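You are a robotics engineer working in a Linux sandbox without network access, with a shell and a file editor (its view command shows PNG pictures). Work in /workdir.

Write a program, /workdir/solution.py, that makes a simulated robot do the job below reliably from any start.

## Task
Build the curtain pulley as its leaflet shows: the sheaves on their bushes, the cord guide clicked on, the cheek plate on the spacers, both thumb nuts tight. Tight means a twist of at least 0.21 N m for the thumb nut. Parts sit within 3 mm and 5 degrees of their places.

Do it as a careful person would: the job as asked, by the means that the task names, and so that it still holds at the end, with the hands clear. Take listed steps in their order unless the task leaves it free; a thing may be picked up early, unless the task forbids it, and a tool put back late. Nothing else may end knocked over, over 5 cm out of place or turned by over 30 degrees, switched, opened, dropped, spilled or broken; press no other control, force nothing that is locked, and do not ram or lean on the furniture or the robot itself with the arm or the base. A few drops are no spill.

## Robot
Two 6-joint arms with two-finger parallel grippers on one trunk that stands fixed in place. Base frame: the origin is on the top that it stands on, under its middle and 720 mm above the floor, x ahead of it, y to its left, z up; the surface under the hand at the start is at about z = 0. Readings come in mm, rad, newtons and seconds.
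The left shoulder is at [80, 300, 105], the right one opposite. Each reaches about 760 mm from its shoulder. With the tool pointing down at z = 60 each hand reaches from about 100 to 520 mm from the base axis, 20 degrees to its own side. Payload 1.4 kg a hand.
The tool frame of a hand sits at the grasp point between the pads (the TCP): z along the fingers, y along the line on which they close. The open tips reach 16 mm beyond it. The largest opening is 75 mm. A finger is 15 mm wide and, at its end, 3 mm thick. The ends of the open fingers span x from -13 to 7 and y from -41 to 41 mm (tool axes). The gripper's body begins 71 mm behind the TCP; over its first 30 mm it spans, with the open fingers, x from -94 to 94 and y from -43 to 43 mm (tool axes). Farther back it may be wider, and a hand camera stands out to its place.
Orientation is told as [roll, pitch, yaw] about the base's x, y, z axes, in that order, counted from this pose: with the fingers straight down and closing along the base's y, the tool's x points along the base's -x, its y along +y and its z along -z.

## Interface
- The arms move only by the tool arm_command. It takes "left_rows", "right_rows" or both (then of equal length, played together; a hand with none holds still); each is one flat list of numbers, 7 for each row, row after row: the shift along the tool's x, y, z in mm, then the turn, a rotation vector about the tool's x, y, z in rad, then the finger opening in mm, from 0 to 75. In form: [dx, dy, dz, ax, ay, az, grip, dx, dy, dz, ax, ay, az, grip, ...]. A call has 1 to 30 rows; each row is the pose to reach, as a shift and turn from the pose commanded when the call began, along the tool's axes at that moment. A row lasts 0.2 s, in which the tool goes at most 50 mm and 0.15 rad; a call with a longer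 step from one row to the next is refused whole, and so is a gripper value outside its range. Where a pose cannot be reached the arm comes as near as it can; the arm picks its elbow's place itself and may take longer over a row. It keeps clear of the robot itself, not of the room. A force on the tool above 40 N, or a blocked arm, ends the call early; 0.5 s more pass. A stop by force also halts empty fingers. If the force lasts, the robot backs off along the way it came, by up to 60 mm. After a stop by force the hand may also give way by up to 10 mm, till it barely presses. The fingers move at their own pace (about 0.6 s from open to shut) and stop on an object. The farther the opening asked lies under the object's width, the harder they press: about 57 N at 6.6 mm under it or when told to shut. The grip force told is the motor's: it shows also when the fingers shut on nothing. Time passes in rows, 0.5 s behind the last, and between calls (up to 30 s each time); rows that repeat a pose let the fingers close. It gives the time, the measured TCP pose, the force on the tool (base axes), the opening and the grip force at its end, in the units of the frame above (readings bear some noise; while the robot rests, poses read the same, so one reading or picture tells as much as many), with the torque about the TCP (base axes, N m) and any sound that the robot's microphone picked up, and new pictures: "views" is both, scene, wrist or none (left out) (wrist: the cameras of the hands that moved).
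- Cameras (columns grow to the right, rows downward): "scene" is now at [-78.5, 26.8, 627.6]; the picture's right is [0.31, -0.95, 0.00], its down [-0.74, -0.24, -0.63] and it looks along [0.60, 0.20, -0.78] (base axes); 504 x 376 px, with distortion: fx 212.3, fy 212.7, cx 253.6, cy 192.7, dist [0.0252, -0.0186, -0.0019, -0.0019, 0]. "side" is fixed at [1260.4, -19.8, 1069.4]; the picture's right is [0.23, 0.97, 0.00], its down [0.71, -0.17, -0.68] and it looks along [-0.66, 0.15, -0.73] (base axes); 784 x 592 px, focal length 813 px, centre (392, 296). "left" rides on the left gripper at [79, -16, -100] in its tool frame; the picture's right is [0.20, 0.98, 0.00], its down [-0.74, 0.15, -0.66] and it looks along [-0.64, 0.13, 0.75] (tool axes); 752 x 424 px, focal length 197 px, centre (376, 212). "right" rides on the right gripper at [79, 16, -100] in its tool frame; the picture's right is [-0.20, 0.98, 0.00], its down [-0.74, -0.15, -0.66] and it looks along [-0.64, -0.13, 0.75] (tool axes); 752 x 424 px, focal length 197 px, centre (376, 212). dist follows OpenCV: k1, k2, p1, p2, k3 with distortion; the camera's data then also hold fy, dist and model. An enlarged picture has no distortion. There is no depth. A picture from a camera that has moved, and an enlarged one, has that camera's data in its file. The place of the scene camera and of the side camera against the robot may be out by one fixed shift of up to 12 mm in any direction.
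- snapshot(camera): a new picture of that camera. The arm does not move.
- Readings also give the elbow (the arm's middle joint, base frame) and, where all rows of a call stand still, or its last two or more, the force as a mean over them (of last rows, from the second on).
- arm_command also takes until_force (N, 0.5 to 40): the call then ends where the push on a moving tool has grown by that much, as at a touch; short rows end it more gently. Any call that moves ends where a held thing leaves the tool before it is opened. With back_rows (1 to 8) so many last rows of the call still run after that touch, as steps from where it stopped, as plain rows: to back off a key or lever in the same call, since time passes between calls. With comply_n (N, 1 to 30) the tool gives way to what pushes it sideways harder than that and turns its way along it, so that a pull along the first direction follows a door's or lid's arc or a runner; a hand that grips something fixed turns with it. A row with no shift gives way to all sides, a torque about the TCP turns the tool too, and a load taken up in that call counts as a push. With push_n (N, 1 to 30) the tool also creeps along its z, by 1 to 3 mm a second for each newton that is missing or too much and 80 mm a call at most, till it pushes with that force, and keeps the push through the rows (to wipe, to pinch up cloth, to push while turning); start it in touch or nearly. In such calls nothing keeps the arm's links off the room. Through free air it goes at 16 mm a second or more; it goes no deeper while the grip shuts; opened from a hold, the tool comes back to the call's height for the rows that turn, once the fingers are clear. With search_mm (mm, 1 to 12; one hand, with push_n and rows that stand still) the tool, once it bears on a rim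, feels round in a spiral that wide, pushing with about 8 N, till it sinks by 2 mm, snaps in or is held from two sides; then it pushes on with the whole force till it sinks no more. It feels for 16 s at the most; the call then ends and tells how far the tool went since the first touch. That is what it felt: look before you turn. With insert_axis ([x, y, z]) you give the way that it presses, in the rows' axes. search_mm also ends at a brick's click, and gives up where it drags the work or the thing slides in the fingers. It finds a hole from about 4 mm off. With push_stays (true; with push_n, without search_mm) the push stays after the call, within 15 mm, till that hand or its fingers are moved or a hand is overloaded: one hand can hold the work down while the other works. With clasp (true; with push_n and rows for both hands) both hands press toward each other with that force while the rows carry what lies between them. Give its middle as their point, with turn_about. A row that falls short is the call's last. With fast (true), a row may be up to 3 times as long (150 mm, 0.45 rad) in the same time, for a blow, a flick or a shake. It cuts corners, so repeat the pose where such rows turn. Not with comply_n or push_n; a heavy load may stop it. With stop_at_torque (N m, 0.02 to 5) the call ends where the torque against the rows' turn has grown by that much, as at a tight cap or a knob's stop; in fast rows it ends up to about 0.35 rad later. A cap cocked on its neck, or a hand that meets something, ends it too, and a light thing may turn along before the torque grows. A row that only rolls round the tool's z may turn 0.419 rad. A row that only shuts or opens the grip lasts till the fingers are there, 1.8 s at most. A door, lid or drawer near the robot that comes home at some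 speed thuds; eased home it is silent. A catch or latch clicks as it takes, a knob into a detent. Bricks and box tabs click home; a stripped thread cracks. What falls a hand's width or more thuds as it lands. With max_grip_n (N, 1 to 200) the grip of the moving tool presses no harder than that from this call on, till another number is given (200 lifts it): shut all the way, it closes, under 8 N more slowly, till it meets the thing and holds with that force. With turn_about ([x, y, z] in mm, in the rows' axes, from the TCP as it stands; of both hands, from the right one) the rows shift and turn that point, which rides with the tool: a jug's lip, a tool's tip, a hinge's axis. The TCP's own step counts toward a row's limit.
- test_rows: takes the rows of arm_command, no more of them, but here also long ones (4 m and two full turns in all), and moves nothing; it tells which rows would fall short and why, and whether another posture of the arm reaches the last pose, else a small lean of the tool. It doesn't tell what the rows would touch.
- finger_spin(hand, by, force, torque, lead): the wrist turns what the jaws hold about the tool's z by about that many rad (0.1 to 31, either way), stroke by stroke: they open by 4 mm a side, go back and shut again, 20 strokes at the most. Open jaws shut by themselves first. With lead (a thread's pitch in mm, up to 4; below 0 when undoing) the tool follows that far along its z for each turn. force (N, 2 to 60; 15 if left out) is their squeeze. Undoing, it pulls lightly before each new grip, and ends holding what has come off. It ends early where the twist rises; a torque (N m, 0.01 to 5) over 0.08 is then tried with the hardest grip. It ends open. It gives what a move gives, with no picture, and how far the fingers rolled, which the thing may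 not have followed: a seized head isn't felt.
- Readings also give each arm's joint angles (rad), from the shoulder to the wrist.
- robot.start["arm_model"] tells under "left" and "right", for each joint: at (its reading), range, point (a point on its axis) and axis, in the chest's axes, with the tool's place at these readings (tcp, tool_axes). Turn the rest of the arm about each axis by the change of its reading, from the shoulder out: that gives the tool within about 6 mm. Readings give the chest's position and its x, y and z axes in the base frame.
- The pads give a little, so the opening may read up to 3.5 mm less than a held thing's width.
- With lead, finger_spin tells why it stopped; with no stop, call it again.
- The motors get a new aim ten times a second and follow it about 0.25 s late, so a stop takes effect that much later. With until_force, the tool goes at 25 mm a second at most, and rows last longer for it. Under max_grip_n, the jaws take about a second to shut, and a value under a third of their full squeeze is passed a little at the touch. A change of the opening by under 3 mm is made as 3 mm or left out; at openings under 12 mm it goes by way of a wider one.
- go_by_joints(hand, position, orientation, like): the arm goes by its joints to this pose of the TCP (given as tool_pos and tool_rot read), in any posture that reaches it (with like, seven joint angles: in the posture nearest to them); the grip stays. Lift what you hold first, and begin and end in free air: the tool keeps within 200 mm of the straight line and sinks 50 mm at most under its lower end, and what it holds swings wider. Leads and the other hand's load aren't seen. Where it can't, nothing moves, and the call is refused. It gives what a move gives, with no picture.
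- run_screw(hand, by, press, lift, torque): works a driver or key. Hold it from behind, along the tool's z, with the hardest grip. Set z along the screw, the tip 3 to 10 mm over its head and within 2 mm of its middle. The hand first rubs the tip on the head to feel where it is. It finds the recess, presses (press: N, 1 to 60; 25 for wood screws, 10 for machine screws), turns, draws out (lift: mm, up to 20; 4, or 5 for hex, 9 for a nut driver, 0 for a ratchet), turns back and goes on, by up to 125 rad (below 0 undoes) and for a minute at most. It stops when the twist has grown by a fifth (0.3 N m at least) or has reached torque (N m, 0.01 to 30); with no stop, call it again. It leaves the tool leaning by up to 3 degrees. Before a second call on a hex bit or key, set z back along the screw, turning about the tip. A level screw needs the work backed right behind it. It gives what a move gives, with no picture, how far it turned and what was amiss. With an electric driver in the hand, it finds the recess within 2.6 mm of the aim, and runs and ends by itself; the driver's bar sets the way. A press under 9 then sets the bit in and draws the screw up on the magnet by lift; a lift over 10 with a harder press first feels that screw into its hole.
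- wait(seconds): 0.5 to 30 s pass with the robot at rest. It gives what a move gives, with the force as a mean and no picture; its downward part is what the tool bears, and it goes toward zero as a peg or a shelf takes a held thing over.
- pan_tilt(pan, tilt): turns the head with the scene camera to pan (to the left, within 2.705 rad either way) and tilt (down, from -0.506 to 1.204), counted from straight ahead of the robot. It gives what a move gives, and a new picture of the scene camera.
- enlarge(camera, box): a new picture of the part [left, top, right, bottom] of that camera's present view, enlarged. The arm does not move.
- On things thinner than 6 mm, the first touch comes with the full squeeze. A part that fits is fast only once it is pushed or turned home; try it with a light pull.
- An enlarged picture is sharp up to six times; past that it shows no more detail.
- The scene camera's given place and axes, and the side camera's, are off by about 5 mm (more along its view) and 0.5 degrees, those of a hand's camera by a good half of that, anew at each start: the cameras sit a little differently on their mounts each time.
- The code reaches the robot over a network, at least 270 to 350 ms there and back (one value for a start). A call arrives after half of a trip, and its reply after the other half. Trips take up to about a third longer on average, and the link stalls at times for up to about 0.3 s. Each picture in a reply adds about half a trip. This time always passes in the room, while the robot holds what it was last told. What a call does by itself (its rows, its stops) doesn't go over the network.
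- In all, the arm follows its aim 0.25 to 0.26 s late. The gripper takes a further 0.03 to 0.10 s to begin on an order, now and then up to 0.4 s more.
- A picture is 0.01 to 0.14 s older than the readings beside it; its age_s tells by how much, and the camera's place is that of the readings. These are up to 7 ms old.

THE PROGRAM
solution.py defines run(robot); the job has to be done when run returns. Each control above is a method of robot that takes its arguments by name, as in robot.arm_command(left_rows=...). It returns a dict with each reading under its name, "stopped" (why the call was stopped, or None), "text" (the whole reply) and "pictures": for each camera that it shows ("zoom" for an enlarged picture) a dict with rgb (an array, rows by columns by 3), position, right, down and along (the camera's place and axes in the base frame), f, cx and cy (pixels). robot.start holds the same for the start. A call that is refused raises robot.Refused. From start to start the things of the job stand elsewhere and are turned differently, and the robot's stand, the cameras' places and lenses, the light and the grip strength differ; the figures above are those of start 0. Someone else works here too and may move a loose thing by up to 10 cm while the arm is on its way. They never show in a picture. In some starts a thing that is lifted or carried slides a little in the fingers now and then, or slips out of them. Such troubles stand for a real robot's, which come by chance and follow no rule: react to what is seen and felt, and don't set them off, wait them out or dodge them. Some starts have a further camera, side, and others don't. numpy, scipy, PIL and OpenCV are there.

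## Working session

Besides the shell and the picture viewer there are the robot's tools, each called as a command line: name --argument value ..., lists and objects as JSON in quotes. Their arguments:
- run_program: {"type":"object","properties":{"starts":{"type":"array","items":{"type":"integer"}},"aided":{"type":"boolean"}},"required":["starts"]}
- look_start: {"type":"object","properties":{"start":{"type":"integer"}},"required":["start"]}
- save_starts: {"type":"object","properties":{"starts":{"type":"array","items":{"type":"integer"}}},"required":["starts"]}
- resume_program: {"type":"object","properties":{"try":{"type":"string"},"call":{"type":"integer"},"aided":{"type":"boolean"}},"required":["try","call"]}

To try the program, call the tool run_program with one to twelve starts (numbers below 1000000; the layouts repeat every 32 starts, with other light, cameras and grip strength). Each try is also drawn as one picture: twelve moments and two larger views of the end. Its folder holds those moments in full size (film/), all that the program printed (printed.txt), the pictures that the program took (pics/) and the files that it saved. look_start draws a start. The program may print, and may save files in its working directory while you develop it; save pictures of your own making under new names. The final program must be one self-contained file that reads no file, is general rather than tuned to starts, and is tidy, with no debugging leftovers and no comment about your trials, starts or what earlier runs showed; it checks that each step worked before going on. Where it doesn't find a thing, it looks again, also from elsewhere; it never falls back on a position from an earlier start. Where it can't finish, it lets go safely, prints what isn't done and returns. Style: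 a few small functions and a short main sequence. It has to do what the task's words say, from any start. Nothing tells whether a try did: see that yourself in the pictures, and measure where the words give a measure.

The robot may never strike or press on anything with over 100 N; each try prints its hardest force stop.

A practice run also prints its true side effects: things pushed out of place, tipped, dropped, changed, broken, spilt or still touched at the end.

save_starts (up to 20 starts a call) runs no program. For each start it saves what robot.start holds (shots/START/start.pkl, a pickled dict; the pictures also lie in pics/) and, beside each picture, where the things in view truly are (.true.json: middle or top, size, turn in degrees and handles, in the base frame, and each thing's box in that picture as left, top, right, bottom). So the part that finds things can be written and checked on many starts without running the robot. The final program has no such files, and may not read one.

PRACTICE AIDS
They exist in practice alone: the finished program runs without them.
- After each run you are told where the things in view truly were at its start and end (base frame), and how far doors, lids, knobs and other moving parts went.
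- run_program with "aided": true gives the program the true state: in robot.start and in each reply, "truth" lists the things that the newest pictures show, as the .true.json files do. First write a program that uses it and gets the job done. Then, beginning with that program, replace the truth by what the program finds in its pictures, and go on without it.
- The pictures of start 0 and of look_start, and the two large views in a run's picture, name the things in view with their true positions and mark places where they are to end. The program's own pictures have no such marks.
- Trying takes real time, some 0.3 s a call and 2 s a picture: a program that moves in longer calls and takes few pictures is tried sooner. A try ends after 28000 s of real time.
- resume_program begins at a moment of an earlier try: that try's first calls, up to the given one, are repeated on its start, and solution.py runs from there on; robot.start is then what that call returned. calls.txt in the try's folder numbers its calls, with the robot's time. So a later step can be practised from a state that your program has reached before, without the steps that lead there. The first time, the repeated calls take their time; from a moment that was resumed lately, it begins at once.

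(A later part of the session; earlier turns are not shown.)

run_program --starts '[32,34,35,37,45,48,54,58,61,63]'

```text
start 32: the program ran to its end; ended at 905 s after 488 calls; force stops 0; side effects: none; picture: runs/033_start32/film.png
truly, at the start (base frame, mm): bronze bush middle [317.0, -125.0, 12.0], turned -137.0 degrees; red sheave wheel middle [146.0, 244.0, 9.0], turned -88.0 degrees; spacer sleeve middle [230.0, 284.0, 12.0], turned -103.0 degrees; bronze bush middle [274.0, 15.0, 12.0], turned -52.0 degrees; white sheave wheel middle [560.0, 341.0, 9.0], turned 157.0 degrees; spacer sleeve middle [519.0, 101.0, 12.0], turned -141.0 degrees; cheek plate middle [664.0, 252.0, 19.0], turned -137.0 degrees; thumb nut middle [416.0, 346.0, 9.0], turned -106.0 degrees; thumb nut middle [193.0, 42.0, 9.0], turned 94.0 degrees; cord guide middle [149.0, -48.0, 9.0], turned -129.0 degrees; pulley frame middle [374.0, 149.0, 29.0], turned -135.0 degrees; batten rest middle [664.0, 252.0, 8.0], turned -137.0 degrees; curtain pulley leaflet middle [650.0, 9.0, 133.0], turned -139.0 degrees; pinspot leaflet middle [832.0, -309.0, 133.0], turned 45.0 degrees
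truly, at the end (base frame, mm): bronze bush middle [428.0, -29.0, 11.0], turned -154.0 degrees; red sheave wheel middle [146.0, 244.0, 9.0], turned -88.0 degrees; spacer sleeve middle [230.0, 284.0, 12.0], turned -103.0 degrees; bronze bush middle [403.0, 177.0, 20.0], turned -7.0 degrees; white sheave wheel middle [560.0, 341.0, 9.0], turned 157.0 degrees; spacer sleeve middle [519.0, 101.0, 12.0], turned -141.0 degrees; cheek plate middle [664.0, 252.0, 19.0], turned -137.0 degrees; thumb nut middle [416.0, 346.0, 9.0], turned -106.0 degrees; thumb nut middle [193.0, 42.0, 9.0], turned 94.0 degrees; cord guide middle [149.0, -48.0, 9.0], turned -129.0 degrees
Trouble: the left arm was stopped: stopped in row 5 (left hand): the held thing left the tool; the commanded pose is now the measured one.
Trouble: no bush is to be found.
Trouble: the bush is not where it was.
Trouble: no bush is to be found.
Trouble: no hand can bring the bush to its seat.
Trouble: no hand can bring the bush to its seat.
Trouble: no hand can bring the bush to its seat.
Stopped: the bush could not be fitted. Not done: bush, red sheave, white sheave, spacer, spacer, cord guide, cheek plate, thumb nut, thumb nut.

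start 34: the program ran to its end; ended at 1509 s after 871 calls; force stops 0; side effects: none; picture: runs/033_start34/film.png
truly, at the start (base frame, mm): bronze bush middle [206.0, -57.0, 12.0], turned 141.0 degrees; red sheave wheel middle [399.0, -13.0, 9.0], turned -154.0 degrees; spacer sleeve middle [540.0, 270.0, 12.0], turned -171.0 degrees; bronze bush middle [262.0, -13.0, 12.0], turned -125.0 degrees; white sheave wheel middle [214.0, 233.0, 9.0], turned 9.0 degrees; spacer sleeve middle [359.0, 339.0, 12.0], turned -115.0 degrees; cheek plate middle [619.0, 223.0, 19.0], turned -150.0 degrees; thumb nut middle [477.0, 216.0, 9.0], turned -137.0 degrees; thumb nut middle [155.0, -152.0, 9.0], turned -141.0 degrees; cord guide middle [495.0, 81.0, 9.0], turned 36.0 degrees; pulley frame middle [339.0, 114.0, 29.0], turned -135.0 degrees; batten rest middle [619.0, 223.0, 8.0], turned -150.0 degrees; curtain pulley leaflet middle [560.0, -87.0, 133.0], turned -130.0 degrees
truly, at the end (base frame, mm): bronze bush middle [368.0, 142.0, 20.0], turned 163.0 degrees; red sheave wheel middle [368.0, 142.0, 21.0], turned -110.0 degrees; spacer sleeve middle [274.0, 48.0, 20.0], turned 70.0 degrees; bronze bush middle [310.0, 84.0, 20.0], turned -72.0 degrees; white sheave wheel middle [309.0, 84.0, 20.0], turned -7.0 degrees; spacer sleeve middle [405.0, 179.0, 20.0], turned -116.0 degrees; cheek plate middle [340.0, 113.0, 35.0], turned -135.0 degrees; thumb nut middle [404.0, 178.0, 47.0], turned -171.0 degrees; thumb nut middle [274.0, 48.0, 47.0], turned -122.0 degrees; cord guide middle [302.0, 151.0, 19.0], turned 45.0 degrees
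Trouble: the bush is not seen in the hand.
The pulley is built.

start 35: the program ran to its end; ended at 1376 s after 946 calls; force stops 0; side effects: none; picture: runs/033_start35/film.png
truly, at the start (base frame, mm): bronze bush middle [616.0, 40.0, 12.0], turned -144.0 degrees; red sheave wheel middle [304.0, -21.0, 9.0], turned -173.0 degrees; spacer sleeve middle [351.0, 62.0, 12.0], turned 28.0 degrees; bronze bush middle [281.0, 81.0, 12.0], turned -118.0 degrees; white sheave wheel middle [410.0, 95.0, 9.0], turned 88.0 degrees; spacer sleeve middle [749.0, -262.0, 12.0], turned 76.0 degrees; cheek plate middle [721.0, -57.0, 19.0], turned -175.0 degrees; thumb nut middle [488.0, -198.0, 9.0], turned 17.0 degrees; thumb nut middle [233.0, -76.0, 9.0], turned 89.0 degrees; cord guide middle [182.0, -142.0, 9.0], turned 171.0 degrees; curtain pulley leaflet middle [455.0, -349.0, 133.0], turned -176.0 degrees; pulley frame middle [470.0, -59.0, 29.0], turned -180.0 degrees; batten rest middle [721.0, -57.0, 8.0], turned -175.0 degrees
truly, at the end (base frame, mm): bronze bush middle [429.0, -60.0, 20.0], turned 172.0 degrees; red sheave wheel middle [512.0, -59.0, 20.0], turned 171.0 degrees; spacer sleeve middle [561.0, -60.0, 20.0], turned -2.0 degrees; bronze bush middle [511.0, -60.0, 20.0], turned -140.0 degrees; white sheave wheel middle [430.0, -61.0, 21.0], turned 71.0 degrees; spacer sleeve middle [378.0, -60.0, 20.0], turned -160.0 degrees; cheek plate middle [721.0, -57.0, 19.0], turned -175.0 degrees; thumb nut middle [488.0, -198.0, 9.0], turned 17.0 degrees; thumb nut middle [233.0, -76.0, 9.0], turned 89.0 degrees; cord guide middle [470.0, -7.0, 19.0], turned -180.0 degrees
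Trouble: the spacer is not where it was.
Trouble: no hand can bring the spacer to its seat.
Trouble: no hand can bring the cheek plate to its seat.
Trouble: the frame is not to be seen.
Trouble: the frame is not to be seen.
Trouble: the frame is not to be seen.
Trouble: the frame is not to be seen.
Trouble: the frame is not to be seen.
Trouble: the frame is not to be seen.
Stopped: the cheek plate could not be fitted. Not done: cheek plate, thumb nut, thumb nut.

start 37: the program ran to its end; ended at 1317 s after 1024 calls; force stops 0; side effects: none; picture: runs/033_start37/film.png
truly, at the start (base frame, mm): bronze bush middle [232.0, -125.0, 12.0], turned 180.0 degrees; red sheave wheel middle [237.0, -268.0, 9.0], turned 8.0 degrees; spacer sleeve middle [409.0, 175.0, 12.0], turned 154.0 degrees; bronze bush middle [524.0, -19.0, 12.0], turned -91.0 degrees; white sheave wheel middle [195.0, 213.0, 9.0], turned -8.0 degrees; spacer sleeve middle [332.0, 127.0, 12.0], turned 156.0 degrees; cheek plate middle [520.0, 215.0, 19.0], turned -94.0 degrees; thumb nut middle [483.0, 72.0, 9.0], turned 93.0 degrees; thumb nut middle [475.0, -250.0, 9.0], turned 6.0 degrees; cord guide middle [501.0, -124.0, 9.0], turned -53.0 degrees; batten rest middle [520.0, 215.0, 8.0], turned -94.0 degrees; pulley frame middle [359.0, -30.0, 29.0], turned -90.0 degrees; curtain pulley leaflet middle [669.0, 11.0, 133.0], turned -89.0 degrees
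truly, at the end (base frame, mm): bronze bush middle [359.0, 11.0, 20.0], turned -176.0 degrees; red sheave wheel middle [359.0, 10.0, 20.0], turned 68.0 degrees; spacer sleeve middle [360.0, 62.0, 20.0], turned 76.0 degrees; bronze bush middle [360.0, -71.0, 20.0], turned -91.0 degrees; white sheave wheel middle [361.0, -71.0, 20.0], turned -55.0 degrees; spacer sleeve middle [361.0, -122.0, 20.0], turned 117.0 degrees; cheek plate middle [520.0, 215.0, 19.0], turned -94.0 degrees; thumb nut middle [483.0, 72.0, 9.0], turned 93.0 degrees; thumb nut middle [475.0, -250.0, 9.0], turned 6.0 degrees; cord guide middle [306.0, -30.0, 19.0], turned -90.0 degrees
Trouble: the cord guide does not go down.
Trouble: the frame is not to be seen.
Trouble: the frame is not to be seen.
Trouble: the frame is not to be seen.
Trouble: the frame is not to be seen.
Trouble: the frame is not to be seen.
Trouble: the frame is not to be seen.
Stopped: the cord guide could not be fitted. Not done: cord guide, cheek plate, thumb nut, thumb nut.

start 45: the program ran to its end; ended at 687 s after 591 calls; force stops 0; side effects: none; picture: runs/033_start45/film.png
truly, at the start (base frame, mm): bronze bush middle [220.0, -1.0, 12.0], turned -74.0 degrees; red sheave wheel middle [40.0, 134.0, 9.0], turned -144.0 degrees; spacer sleeve middle [408.0, 110.0, 12.0], turned -150.0 degrees; bronze bush middle [98.0, -23.0, 12.0], turned -177.0 degrees; white sheave wheel middle [490.0, 475.0, 9.0], turned 83.0 degrees; spacer sleeve middle [368.0, 308.0, 12.0], turned 154.0 degrees; cheek plate middle [523.0, 333.0, 19.0], turned -123.0 degrees; thumb nut middle [284.0, 497.0, 9.0], turned 140.0 degrees; thumb nut middle [174.0, -99.0, 9.0], turned 38.0 degrees; cord guide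 middle [149.0, 239.0, 9.0], turned -99.0 degrees; batten rest middle [523.0, 333.0, 8.0], turned -123.0 degrees; pulley frame middle [303.0, 149.0, 29.0], turned -135.0 degrees; curtain pulley leaflet middle [456.0, -74.0, 133.0], turned -134.0 degrees; pinspot leaflet middle [761.0, -309.0, 133.0], turned 45.0 degrees
truly, at the end (base frame, mm): bronze bush middle [333.0, 177.0, 20.0], turned -41.0 degrees; red sheave wheel middle [332.0, 177.0, 21.0], turned -100.0 degrees; spacer sleeve middle [383.0, 61.0, 12.0], turned -146.0 degrees; bronze bush middle [275.0, 120.0, 20.0], turned -137.0 degrees; white sheave wheel middle [275.0, 120.0, 21.0], turned 37.0 degrees; spacer sleeve middle [368.0, 308.0, 12.0], turned 154.0 degrees; cheek plate middle [523.0, 333.0, 19.0], turned -123.0 degrees; thumb nut middle [284.0, 497.0, 9.0], turned 140.0 degrees; thumb nut middle [174.0, -99.0, 9.0], turned 38.0 degrees; cord guide middle [149.0, 239.0, 9.0], turned -99.0 degrees
Trouble: the spacer is not where it was.
Trouble: the frame is not to be seen.
Trouble: the frame is not to be seen.
Trouble: the frame is not to be seen.
Trouble: the frame is not to be seen.
Trouble: the frame is not to be seen.
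Trouble: the frame is not to be seen.
Stopped: the spacer could not be fitted. Not done: spacer, spacer, cord guide, cheek plate, thumb nut, thumb nut.

start 48: the program ran to its end; ended at 1428 s after 799 calls; force stops 0; side effects: none; picture: runs/033_start48/film.png
truly, at the start (base frame, mm): bronze bush middle [411.0, 296.0, 12.0], turned -161.0 degrees; red sheave wheel middle [284.0, -82.0, 9.0], turned -111.0 degrees; spacer sleeve middle [459.0, 79.0, 12.0], turned -14.0 degrees; bronze bush middle [215.0, -174.0, 12.0], turned -38.0 degrees; white sheave wheel middle [158.0, 114.0, 9.0], turned 10.0 degrees; spacer sleeve middle [320.0, 263.0, 12.0], turned -20.0 degrees; cheek plate middle [586.0, 247.0, 19.0], turned -138.0 degrees; thumb nut middle [422.0, 28.0, 9.0], turned 73.0 degrees; thumb nut middle [199.0, -108.0, 9.0], turned -108.0 degrees; cord guide middle [57.0, 71.0, 9.0], turned 127.0 degrees; pulley frame middle [339.0, 114.0, 29.0], turned -135.0 degrees; batten rest middle [586.0, 247.0, 8.0], turned -138.0 degrees; curtain pulley leaflet middle [517.0, -149.0, 133.0], turned -133.0 degrees; pinspot leaflet middle [796.0, -344.0, 133.0], turned 45.0 degrees
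truly, at the end (base frame, mm): bronze bush middle [368.0, 142.0, 20.0], turned 138.0 degrees; red sheave wheel middle [367.0, 142.0, 21.0], turned -51.0 degrees; spacer sleeve middle [275.0, 48.0, 20.0], turned -105.0 degrees; bronze bush middle [311.0, 84.0, 20.0], turned -7.0 degrees; white sheave wheel middle [310.0, 84.0, 20.0], turned 56.0 degrees; spacer sleeve middle [405.0, 179.0, 20.0], turned 60.0 degrees; cheek plate middle [340.0, 113.0, 35.0], turned -135.0 degrees; thumb nut middle [404.0, 178.0, 47.0], turned 76.0 degrees; thumb nut middle [274.0, 48.0, 47.0], turned -124.0 degrees; cord guide middle [302.0, 151.0, 19.0], turned -135.0 degrees
The pulley is built.

start 54: the program ran to its end; ended at 1245 s after 974 calls; force stops 0; side effects: none; picture: runs/033_start54/film.png
truly, at the start (base frame, mm): bronze bush middle [357.0, 300.0, 12.0], turned 166.0 degrees; red sheave wheel middle [339.0, -169.0, 9.0], turned -13.0 degrees; spacer sleeve middle [466.0, 316.0, 12.0], turned -140.0 degrees; bronze bush middle [215.0, -128.0, 12.0], turned -108.0 degrees; white sheave wheel middle [201.0, 173.0, 9.0], turned 168.0 degrees; spacer sleeve middle [724.0, 272.0, 12.0], turned -79.0 degrees; cheek plate middle [614.0, 345.0, 19.0], turned -121.0 degrees; thumb nut middle [388.0, 441.0, 9.0], turned -56.0 degrees; thumb nut middle [103.0, -108.0, 9.0], turned -155.0 degrees; cord guide middle [140.0, 38.0, 9.0], turned -67.0 degrees; pulley frame middle [374.0, 149.0, 29.0], turned -135.0 degrees; batten rest middle [614.0, 345.0, 8.0], turned -121.0 degrees; curtain pulley leaflet middle [579.0, 4.0, 133.0], turned -136.0 degrees; pinspot leaflet middle [832.0, -309.0, 133.0], turned 45.0 degrees
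truly, at the end (base frame, mm): bronze bush middle [404.0, 177.0, 20.0], turned 137.0 degrees; red sheave wheel middle [405.0, 177.0, 20.0], turned 30.0 degrees; spacer sleeve middle [440.0, 213.0, 20.0], turned -80.0 degrees; bronze bush middle [346.0, 120.0, 20.0], turned -73.0 degrees; white sheave wheel middle [345.0, 120.0, 20.0], turned -161.0 degrees; spacer sleeve middle [310.0, 83.0, 20.0], turned -65.0 degrees; cheek plate middle [614.0, 345.0, 19.0], turned -121.0 degrees; thumb nut middle [388.0, 441.0, 9.0], turned -56.0 degrees; thumb nut middle [103.0, -108.0, 9.0], turned -155.0 degrees; cord guide middle [337.0, 187.0, 19.0], turned 45.0 degrees
Trouble: the cord guide does not go down.
Trouble: the frame is not to be seen.
Trouble: the frame is not to be seen.
Trouble: the frame is not to be seen.
Trouble: the frame is not to be seen.
Trouble: the frame is not to be seen.
Trouble: the frame is not to be seen.
Stopped: the cord guide could not be fitted. Not done: cord guide, cheek plate, thumb nut, thumb nut.

start 58: the program ran to its end; ended at 1396 s after 1059 calls; force stops 0; side effects: none; picture: runs/033_start58/film.png
truly, at the start (base frame, mm): bronze bush middle [225.0, 15.0, 12.0], turned -45.0 degrees; red sheave wheel middle [101.0, -49.0, 9.0], turned 140.0 degrees; spacer sleeve middle [367.0, 468.0, 12.0], turned 93.0 degrees; bronze bush middle [238.0, -115.0, 12.0], turned 16.0 degrees; white sheave wheel middle [283.0, 427.0, 9.0], turned -121.0 degrees; spacer sleeve middle [453.0, 157.0, 12.0], turned -9.0 degrees; cheek plate middle [570.0, 270.0, 19.0], turned -124.0 degrees; thumb nut middle [566.0, 405.0, 9.0], turned -47.0 degrees; thumb nut middle [156.0, -170.0, 9.0], turned -71.0 degrees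; cord guide middle [109.0, 163.0, 9.0], turned -147.0 degrees; curtain pulley leaflet middle [495.0, -80.0, 133.0], turned -139.0 degrees; pinspot leaflet middle [761.0, -309.0, 133.0], turned 45.0 degrees; pulley frame middle [303.0, 149.0, 29.0], turned -135.0 degrees
truly, at the end (base frame, mm): bronze bush middle [333.0, 178.0, 20.0], turned 2.0 degrees; red sheave wheel middle [332.0, 177.0, 21.0], turned -127.0 degrees; spacer sleeve middle [369.0, 214.0, 20.0], turned 80.0 degrees; bronze bush middle [275.0, 120.0, 20.0], turned 44.0 degrees; white sheave wheel middle [275.0, 120.0, 21.0], turned -167.0 degrees; spacer sleeve middle [239.0, 83.0, 20.0], turned -55.0 degrees; cheek plate middle [570.0, 270.0, 19.0], turned -124.0 degrees; thumb nut middle [566.0, 405.0, 9.0], turned -47.0 degrees; thumb nut middle [156.0, -170.0, 9.0], turned -71.0 degrees; cord guide middle [267.0, 187.0, 19.0], turned 45.0 degrees
Trouble: the left arm was stopped: stopped in row 9 (left hand): the held thing left the tool; the commanded pose is now the measured one.
Trouble: the red sheave is not where it was.
Trouble: the cord guide does not go down.
Trouble: the frame is not to be seen.
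Trouble: the frame is not to be seen.
Trouble: the frame is not to be seen.
Trouble: the frame is not to be seen.
Trouble: the frame is not to be seen.
Trouble: the frame is not to be seen.
Stopped: the cord guide could not be fitted. Not done: cord guide, cheek plate, thumb nut, thumb nut.

start 61: the program ran to its end; ended at 1463 s after 782 calls; force stops 0; side effects: none; picture: runs/033_start61/film.png
truly, at the start (base frame, mm): bronze bush middle [353.0, 282.0, 12.0], turned -24.0 degrees; red sheave wheel middle [197.0, -76.0, 9.0], turned -124.0 degrees; spacer sleeve middle [492.0, 114.0, 12.0], turned 13.0 degrees; bronze bush middle [160.0, -235.0, 12.0], turned 26.0 degrees; white sheave wheel middle [176.0, 190.0, 9.0], turned 40.0 degrees; spacer sleeve middle [466.0, 187.0, 12.0], turned 137.0 degrees; cheek plate middle [537.0, 315.0, 19.0], turned -100.0 degrees; thumb nut middle [325.0, 330.0, 9.0], turned 55.0 degrees; thumb nut middle [191.0, 31.0, 9.0], turned -135.0 degrees; cord guide middle [37.0, -119.0, 9.0], turned 157.0 degrees; batten rest middle [537.0, 315.0, 8.0], turned -100.0 degrees; pulley frame middle [339.0, 114.0, 29.0], turned -135.0 degrees; curtain pulley leaflet middle [571.0, -65.0, 133.0], turned -134.0 degrees; pinspot leaflet middle [796.0, -344.0, 133.0], turned 45.0 degrees
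truly, at the end (base frame, mm): bronze bush middle [368.0, 143.0, 20.0], turned -82.0 degrees; red sheave wheel middle [368.0, 142.0, 20.0], turned -18.0 degrees; spacer sleeve middle [405.0, 179.0, 20.0], turned 59.0 degrees; bronze bush middle [311.0, 84.0, 20.0], turned -168.0 degrees; white sheave wheel middle [311.0, 84.0, 20.0], turned 56.0 degrees; spacer sleeve middle [275.0, 48.0, 20.0], turned 136.0 degrees; cheek plate middle [339.0, 112.0, 35.0], turned 45.0 degrees; thumb nut middle [274.0, 48.0, 47.0], turned -21.0 degrees; thumb nut middle [404.0, 179.0, 47.0], turned -104.0 degrees; cord guide middle [301.0, 151.0, 19.0], turned 45.0 degrees
The pulley is built.

start 63: the program did not end by itself; ended at 2 s after 2 calls; force stops 0; side effects: none; picture: runs/033_start63/film.png
truly, at the start (base frame, mm): bronze bush middle [135.0, -42.0, 12.0], turned 19.0 degrees; red sheave wheel middle [78.0, 49.0, 9.0], turned 139.0 degrees; spacer sleeve middle [446.0, 250.0, 12.0], turned -29.0 degrees; bronze bush middle [42.0, -117.0, 12.0], turned -3.0 degrees; white sheave wheel middle [232.0, 217.0, 9.0], turned -142.0 degrees; spacer sleeve middle [305.0, 310.0, 12.0], turned -161.0 degrees; cheek plate middle [585.0, 226.0, 19.0], turned -145.0 degrees; thumb nut middle [679.0, 149.0, 9.0], turned -154.0 degrees; thumb nut middle [262.0, -98.0, 9.0], turned 100.0 degrees; cord guide middle [173.0, -156.0, 9.0], turned -137.0 degrees; batten rest middle [585.0, 226.0, 8.0], turned -145.0 degrees; pulley frame middle [303.0, 78.0, 29.0], turned -135.0 degrees; curtain pulley leaflet middle [522.0, -68.0, 133.0], turned -137.0 degrees; pinspot leaflet middle [761.0, -379.0, 133.0], turned 45.0 degrees
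truly, at the end (base frame, mm): bronze bush middle [135.0, -42.0, 12.0], turned 19.0 degrees; red sheave wheel middle [78.0, 49.0, 9.0], turned 139.0 degrees; spacer sleeve middle [446.0, 250.0, 12.0], turned -29.0 degrees; bronze bush middle [42.0, -117.0, 12.0], turned -3.0 degrees; white sheave wheel middle [232.0, 217.0, 9.0], turned -142.0 degrees; spacer sleeve middle [305.0, 310.0, 12.0], turned -161.0 degrees; cheek plate middle [585.0, 226.0, 19.0], turned -145.0 degrees; thumb nut middle [679.0, 149.0, 9.0], turned -154.0 degrees; thumb nut middle [262.0, -98.0, 9.0], turned 100.0 degrees; cord guide middle [173.0, -156.0, 9.0], turned -137.0 degrees; batten rest middle [585.0, 226.0, 8.0], turned -145.0 degrees; pulley frame middle [303.0, 78.0, 29.0], turned -135.0 degrees; curtain pulley leaflet middle [522.0, -68.0, 133.0], turned -137.0 degrees; pinspot leaflet middle [761.0, -379.0, 133.0], turned 45.0 degrees
```

```bash
cd /workdir
dev/ts.sh runs/033_start37 runs/033_start54 runs/033_start58 | sed 's/!!Trouble: the frame is not to be seen.//g; s/<survey> *//g' | cut -c1-1100; cat runs/033_start63/printed.txt runs/033_start63/trace.txt runs/033_start63/calls.txt | head -20; ls runs/033_start63
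```

```text
033_start37: r1t10 56 41 34 24 W 0 S-0.9 |103bus r3t20 61 42 35 24 W -0 S-0.6 |137red r4t10 55 31 22 21 17 W 17 14 12 10 7 5 4 2 1 1 1 S0.6 |202whi l5t10 56 29 ?fra118:0.63 23 21 17 W 17 15 10 6 3 2 1 S0.6 |259spa l2 ?fra143:0.58 65 61 52 42 W 31 0 S0.8 |293spa l3t20 69 61 54 42 W 43 32 21 4 1 ?fra177:0.58 S-0.6 |348gui r1 <set_down> r2 59 25 15 8 W -0 -0 -0 ?fra199:0.52 -0 ?fra203:0.57 -0 ?fra207:0.57 -0 ?fra211:0.55 -0 ?fra215:0.41 -0 ?fra219:0.37 -0 ?fra223:0.37 1 S-0.2 <come_over> S-0.3 -0 W 0 0 -0 -0 ?fra241:0.53 -0 ?fra245:0.52 -0 ?fra249:0.54 -0 ?fra253:0.43 -0 ?fra257:0.38 -0 ?fra261:0.39 2 ?fra264:0.42 S-0.0 <come_over> S-0.2 -0 W -0 -0 -0 -0 -0 ?fra283:0.60 -0 ?fra287:0.58 -0 ?fra291:0.59 -0 ?fra295:0.46 -0 ?fra299:0.39 1 ?fra302:0.54 S-0.1 <come_over> S-0.2 -0 W -0 -0 -0 -0 ?fra319:0.56 -0 ?fra323:0.56 -0 ?fra327:0.59 -0 ?fra331:0.59 -0 ?fra335:0.52 -0 ?fra339:0.39 1 ?fra342:0.51 S-0.6 <come_over> S-0.3 -0 W -0 0 -0 -0 -0 ?fra361:0.54 -0 ?fra365:0.56 -0 ?fra369:0.48 -0 ?fra373:0.36 -0 ?fra377:0.38 1 ?fra380:0.52 S0.5 !!Trouble: the cord guide does not go down. !!Stopped: t
033_start54: l1 59 41 35 24 W -0 S-0.5 |97bus l1t10 62 41 36 34 31 31 31 22 W -0 S-0.6 |146red l6t20 56 30 24 16 W 16 13 10 8 6 4 1 1 S0.6 |198whi l4 56 30 26 17 W 17 17 13 10 7 4 2 2 1 S0.6 |250spa l2 67 62 53 41 W -0 S0.9 |281spa l13t48 62 60 54 42 W -0 S0.3 |316gui l1 <set_down> l2 59 25 16 8 W 0 0 0 0 0 0 0 ?fra202:0.46 0 ?fra206:0.40 0 ?fra210:0.36 ?fra212:0.60 0 ?fra213:0.51 S-0.2 <come_over> S-1.3 -1 W 0 0 0 -0 -0 0 ?fra234:0.57 0 ?fra238:0.55 0 ?fra242:0.30 0 ?fra246:0.38 1 S-0.4 <come_over> S-0.2 0 W 0 -0 0 0 0 0 0 ?fra270:0.66 0 ?fra274:0.37 0 ?fra278:0.39 ?fra280:0.63 1 ?fra281:0.51 S2.1 <come_over> S8.0 ?cor288:0.67 ?fra289:0.66 1 W 4 4 0 -1 -1 -1 -1 -1 S-0.2 <come_over>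 S-1.4 -0 W -1 -0 -1 -1 -1 -0 ?fra328:0.61 0 ?fra332:0.53 0 ?fra336:0.41 0 ?fra340:0.34 ?fra342:0.65 0 ?fra343:0.42 S-0.7 !!Trouble: the cord guide does not go down. !!Stopped: the cord guide could not be fitted. Not done: cord guide, cheek plate, thumb nut, thumb nut. END974
033_start58: l1 STOP(nd): the held thing left the tool; the comman) !!Trouble: the left arm was stopped: stopped in row 9 (left hand): the held thing left the tool; the commanded p l1 59 42 34 22 W -0 S-0.6 |136bus l1t10 62 41 35 31 25 W -1 S-0.5 |173red l4 ?red81:0.27 !!Trouble: the red sheave is not where it was. l4 56 31 24 16 W 17 15 11 6 3 1 S0.7 |253whi l4 55 31 23 24 17 W 17 13 11 9 7 5 2 2 1 S0.6 |319spa l1 69 60 54 42 W 31 0 S0.4 |355spa l2 64 60 54 44 W 0 S0.5 |393gui l1 <set_down> l2 62 22 16 6 W -0 -0 -0 -0 -0 -0 -0 -0 ?fra193:0.41 -0 ?fra197:0.43 ?fra199:0.65 1 ?fra200:0.47 S-1.1 <come_over> S-1.8 -1 W -1 -1 -1 -1 -1 -0 -0 ?fra223:0.45 -0 ?fra227:0.41 -0 ?fra231:0.45 -0 S-0.8 <come_over> S-1.9 -1 W -0 -0 -0 -0 -0 -0 -0 ?fra255:0.52 -0 ?fra259:0.44 -0 ?fra263:0.38 -0 S-0.6 <come_over> S-1.7 -1 W -1 -0 -0 -0 -0 -0 -0 ?fra287:0.47 -0 ?fra291:0.40 -0 ?fra295:0.38 -0 S-1.1 <come_over> S-1.6 -1 W -1 -1 -0 -1 -0 -0 -0 ?fra319:0.65 -0 ?fra323:0.43 -0 ?fra327:0.39 -0 S-0.7 !!Trouble: the cord guide does not go down. !!Stopped: the cord guide could not be fitted. Not done: cord gu
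1 1.4 s pan_tilt
2 1.9 s enlarge
calls.txt
film
film.png
pics
printed.txt
solution.py
trace.txt
```

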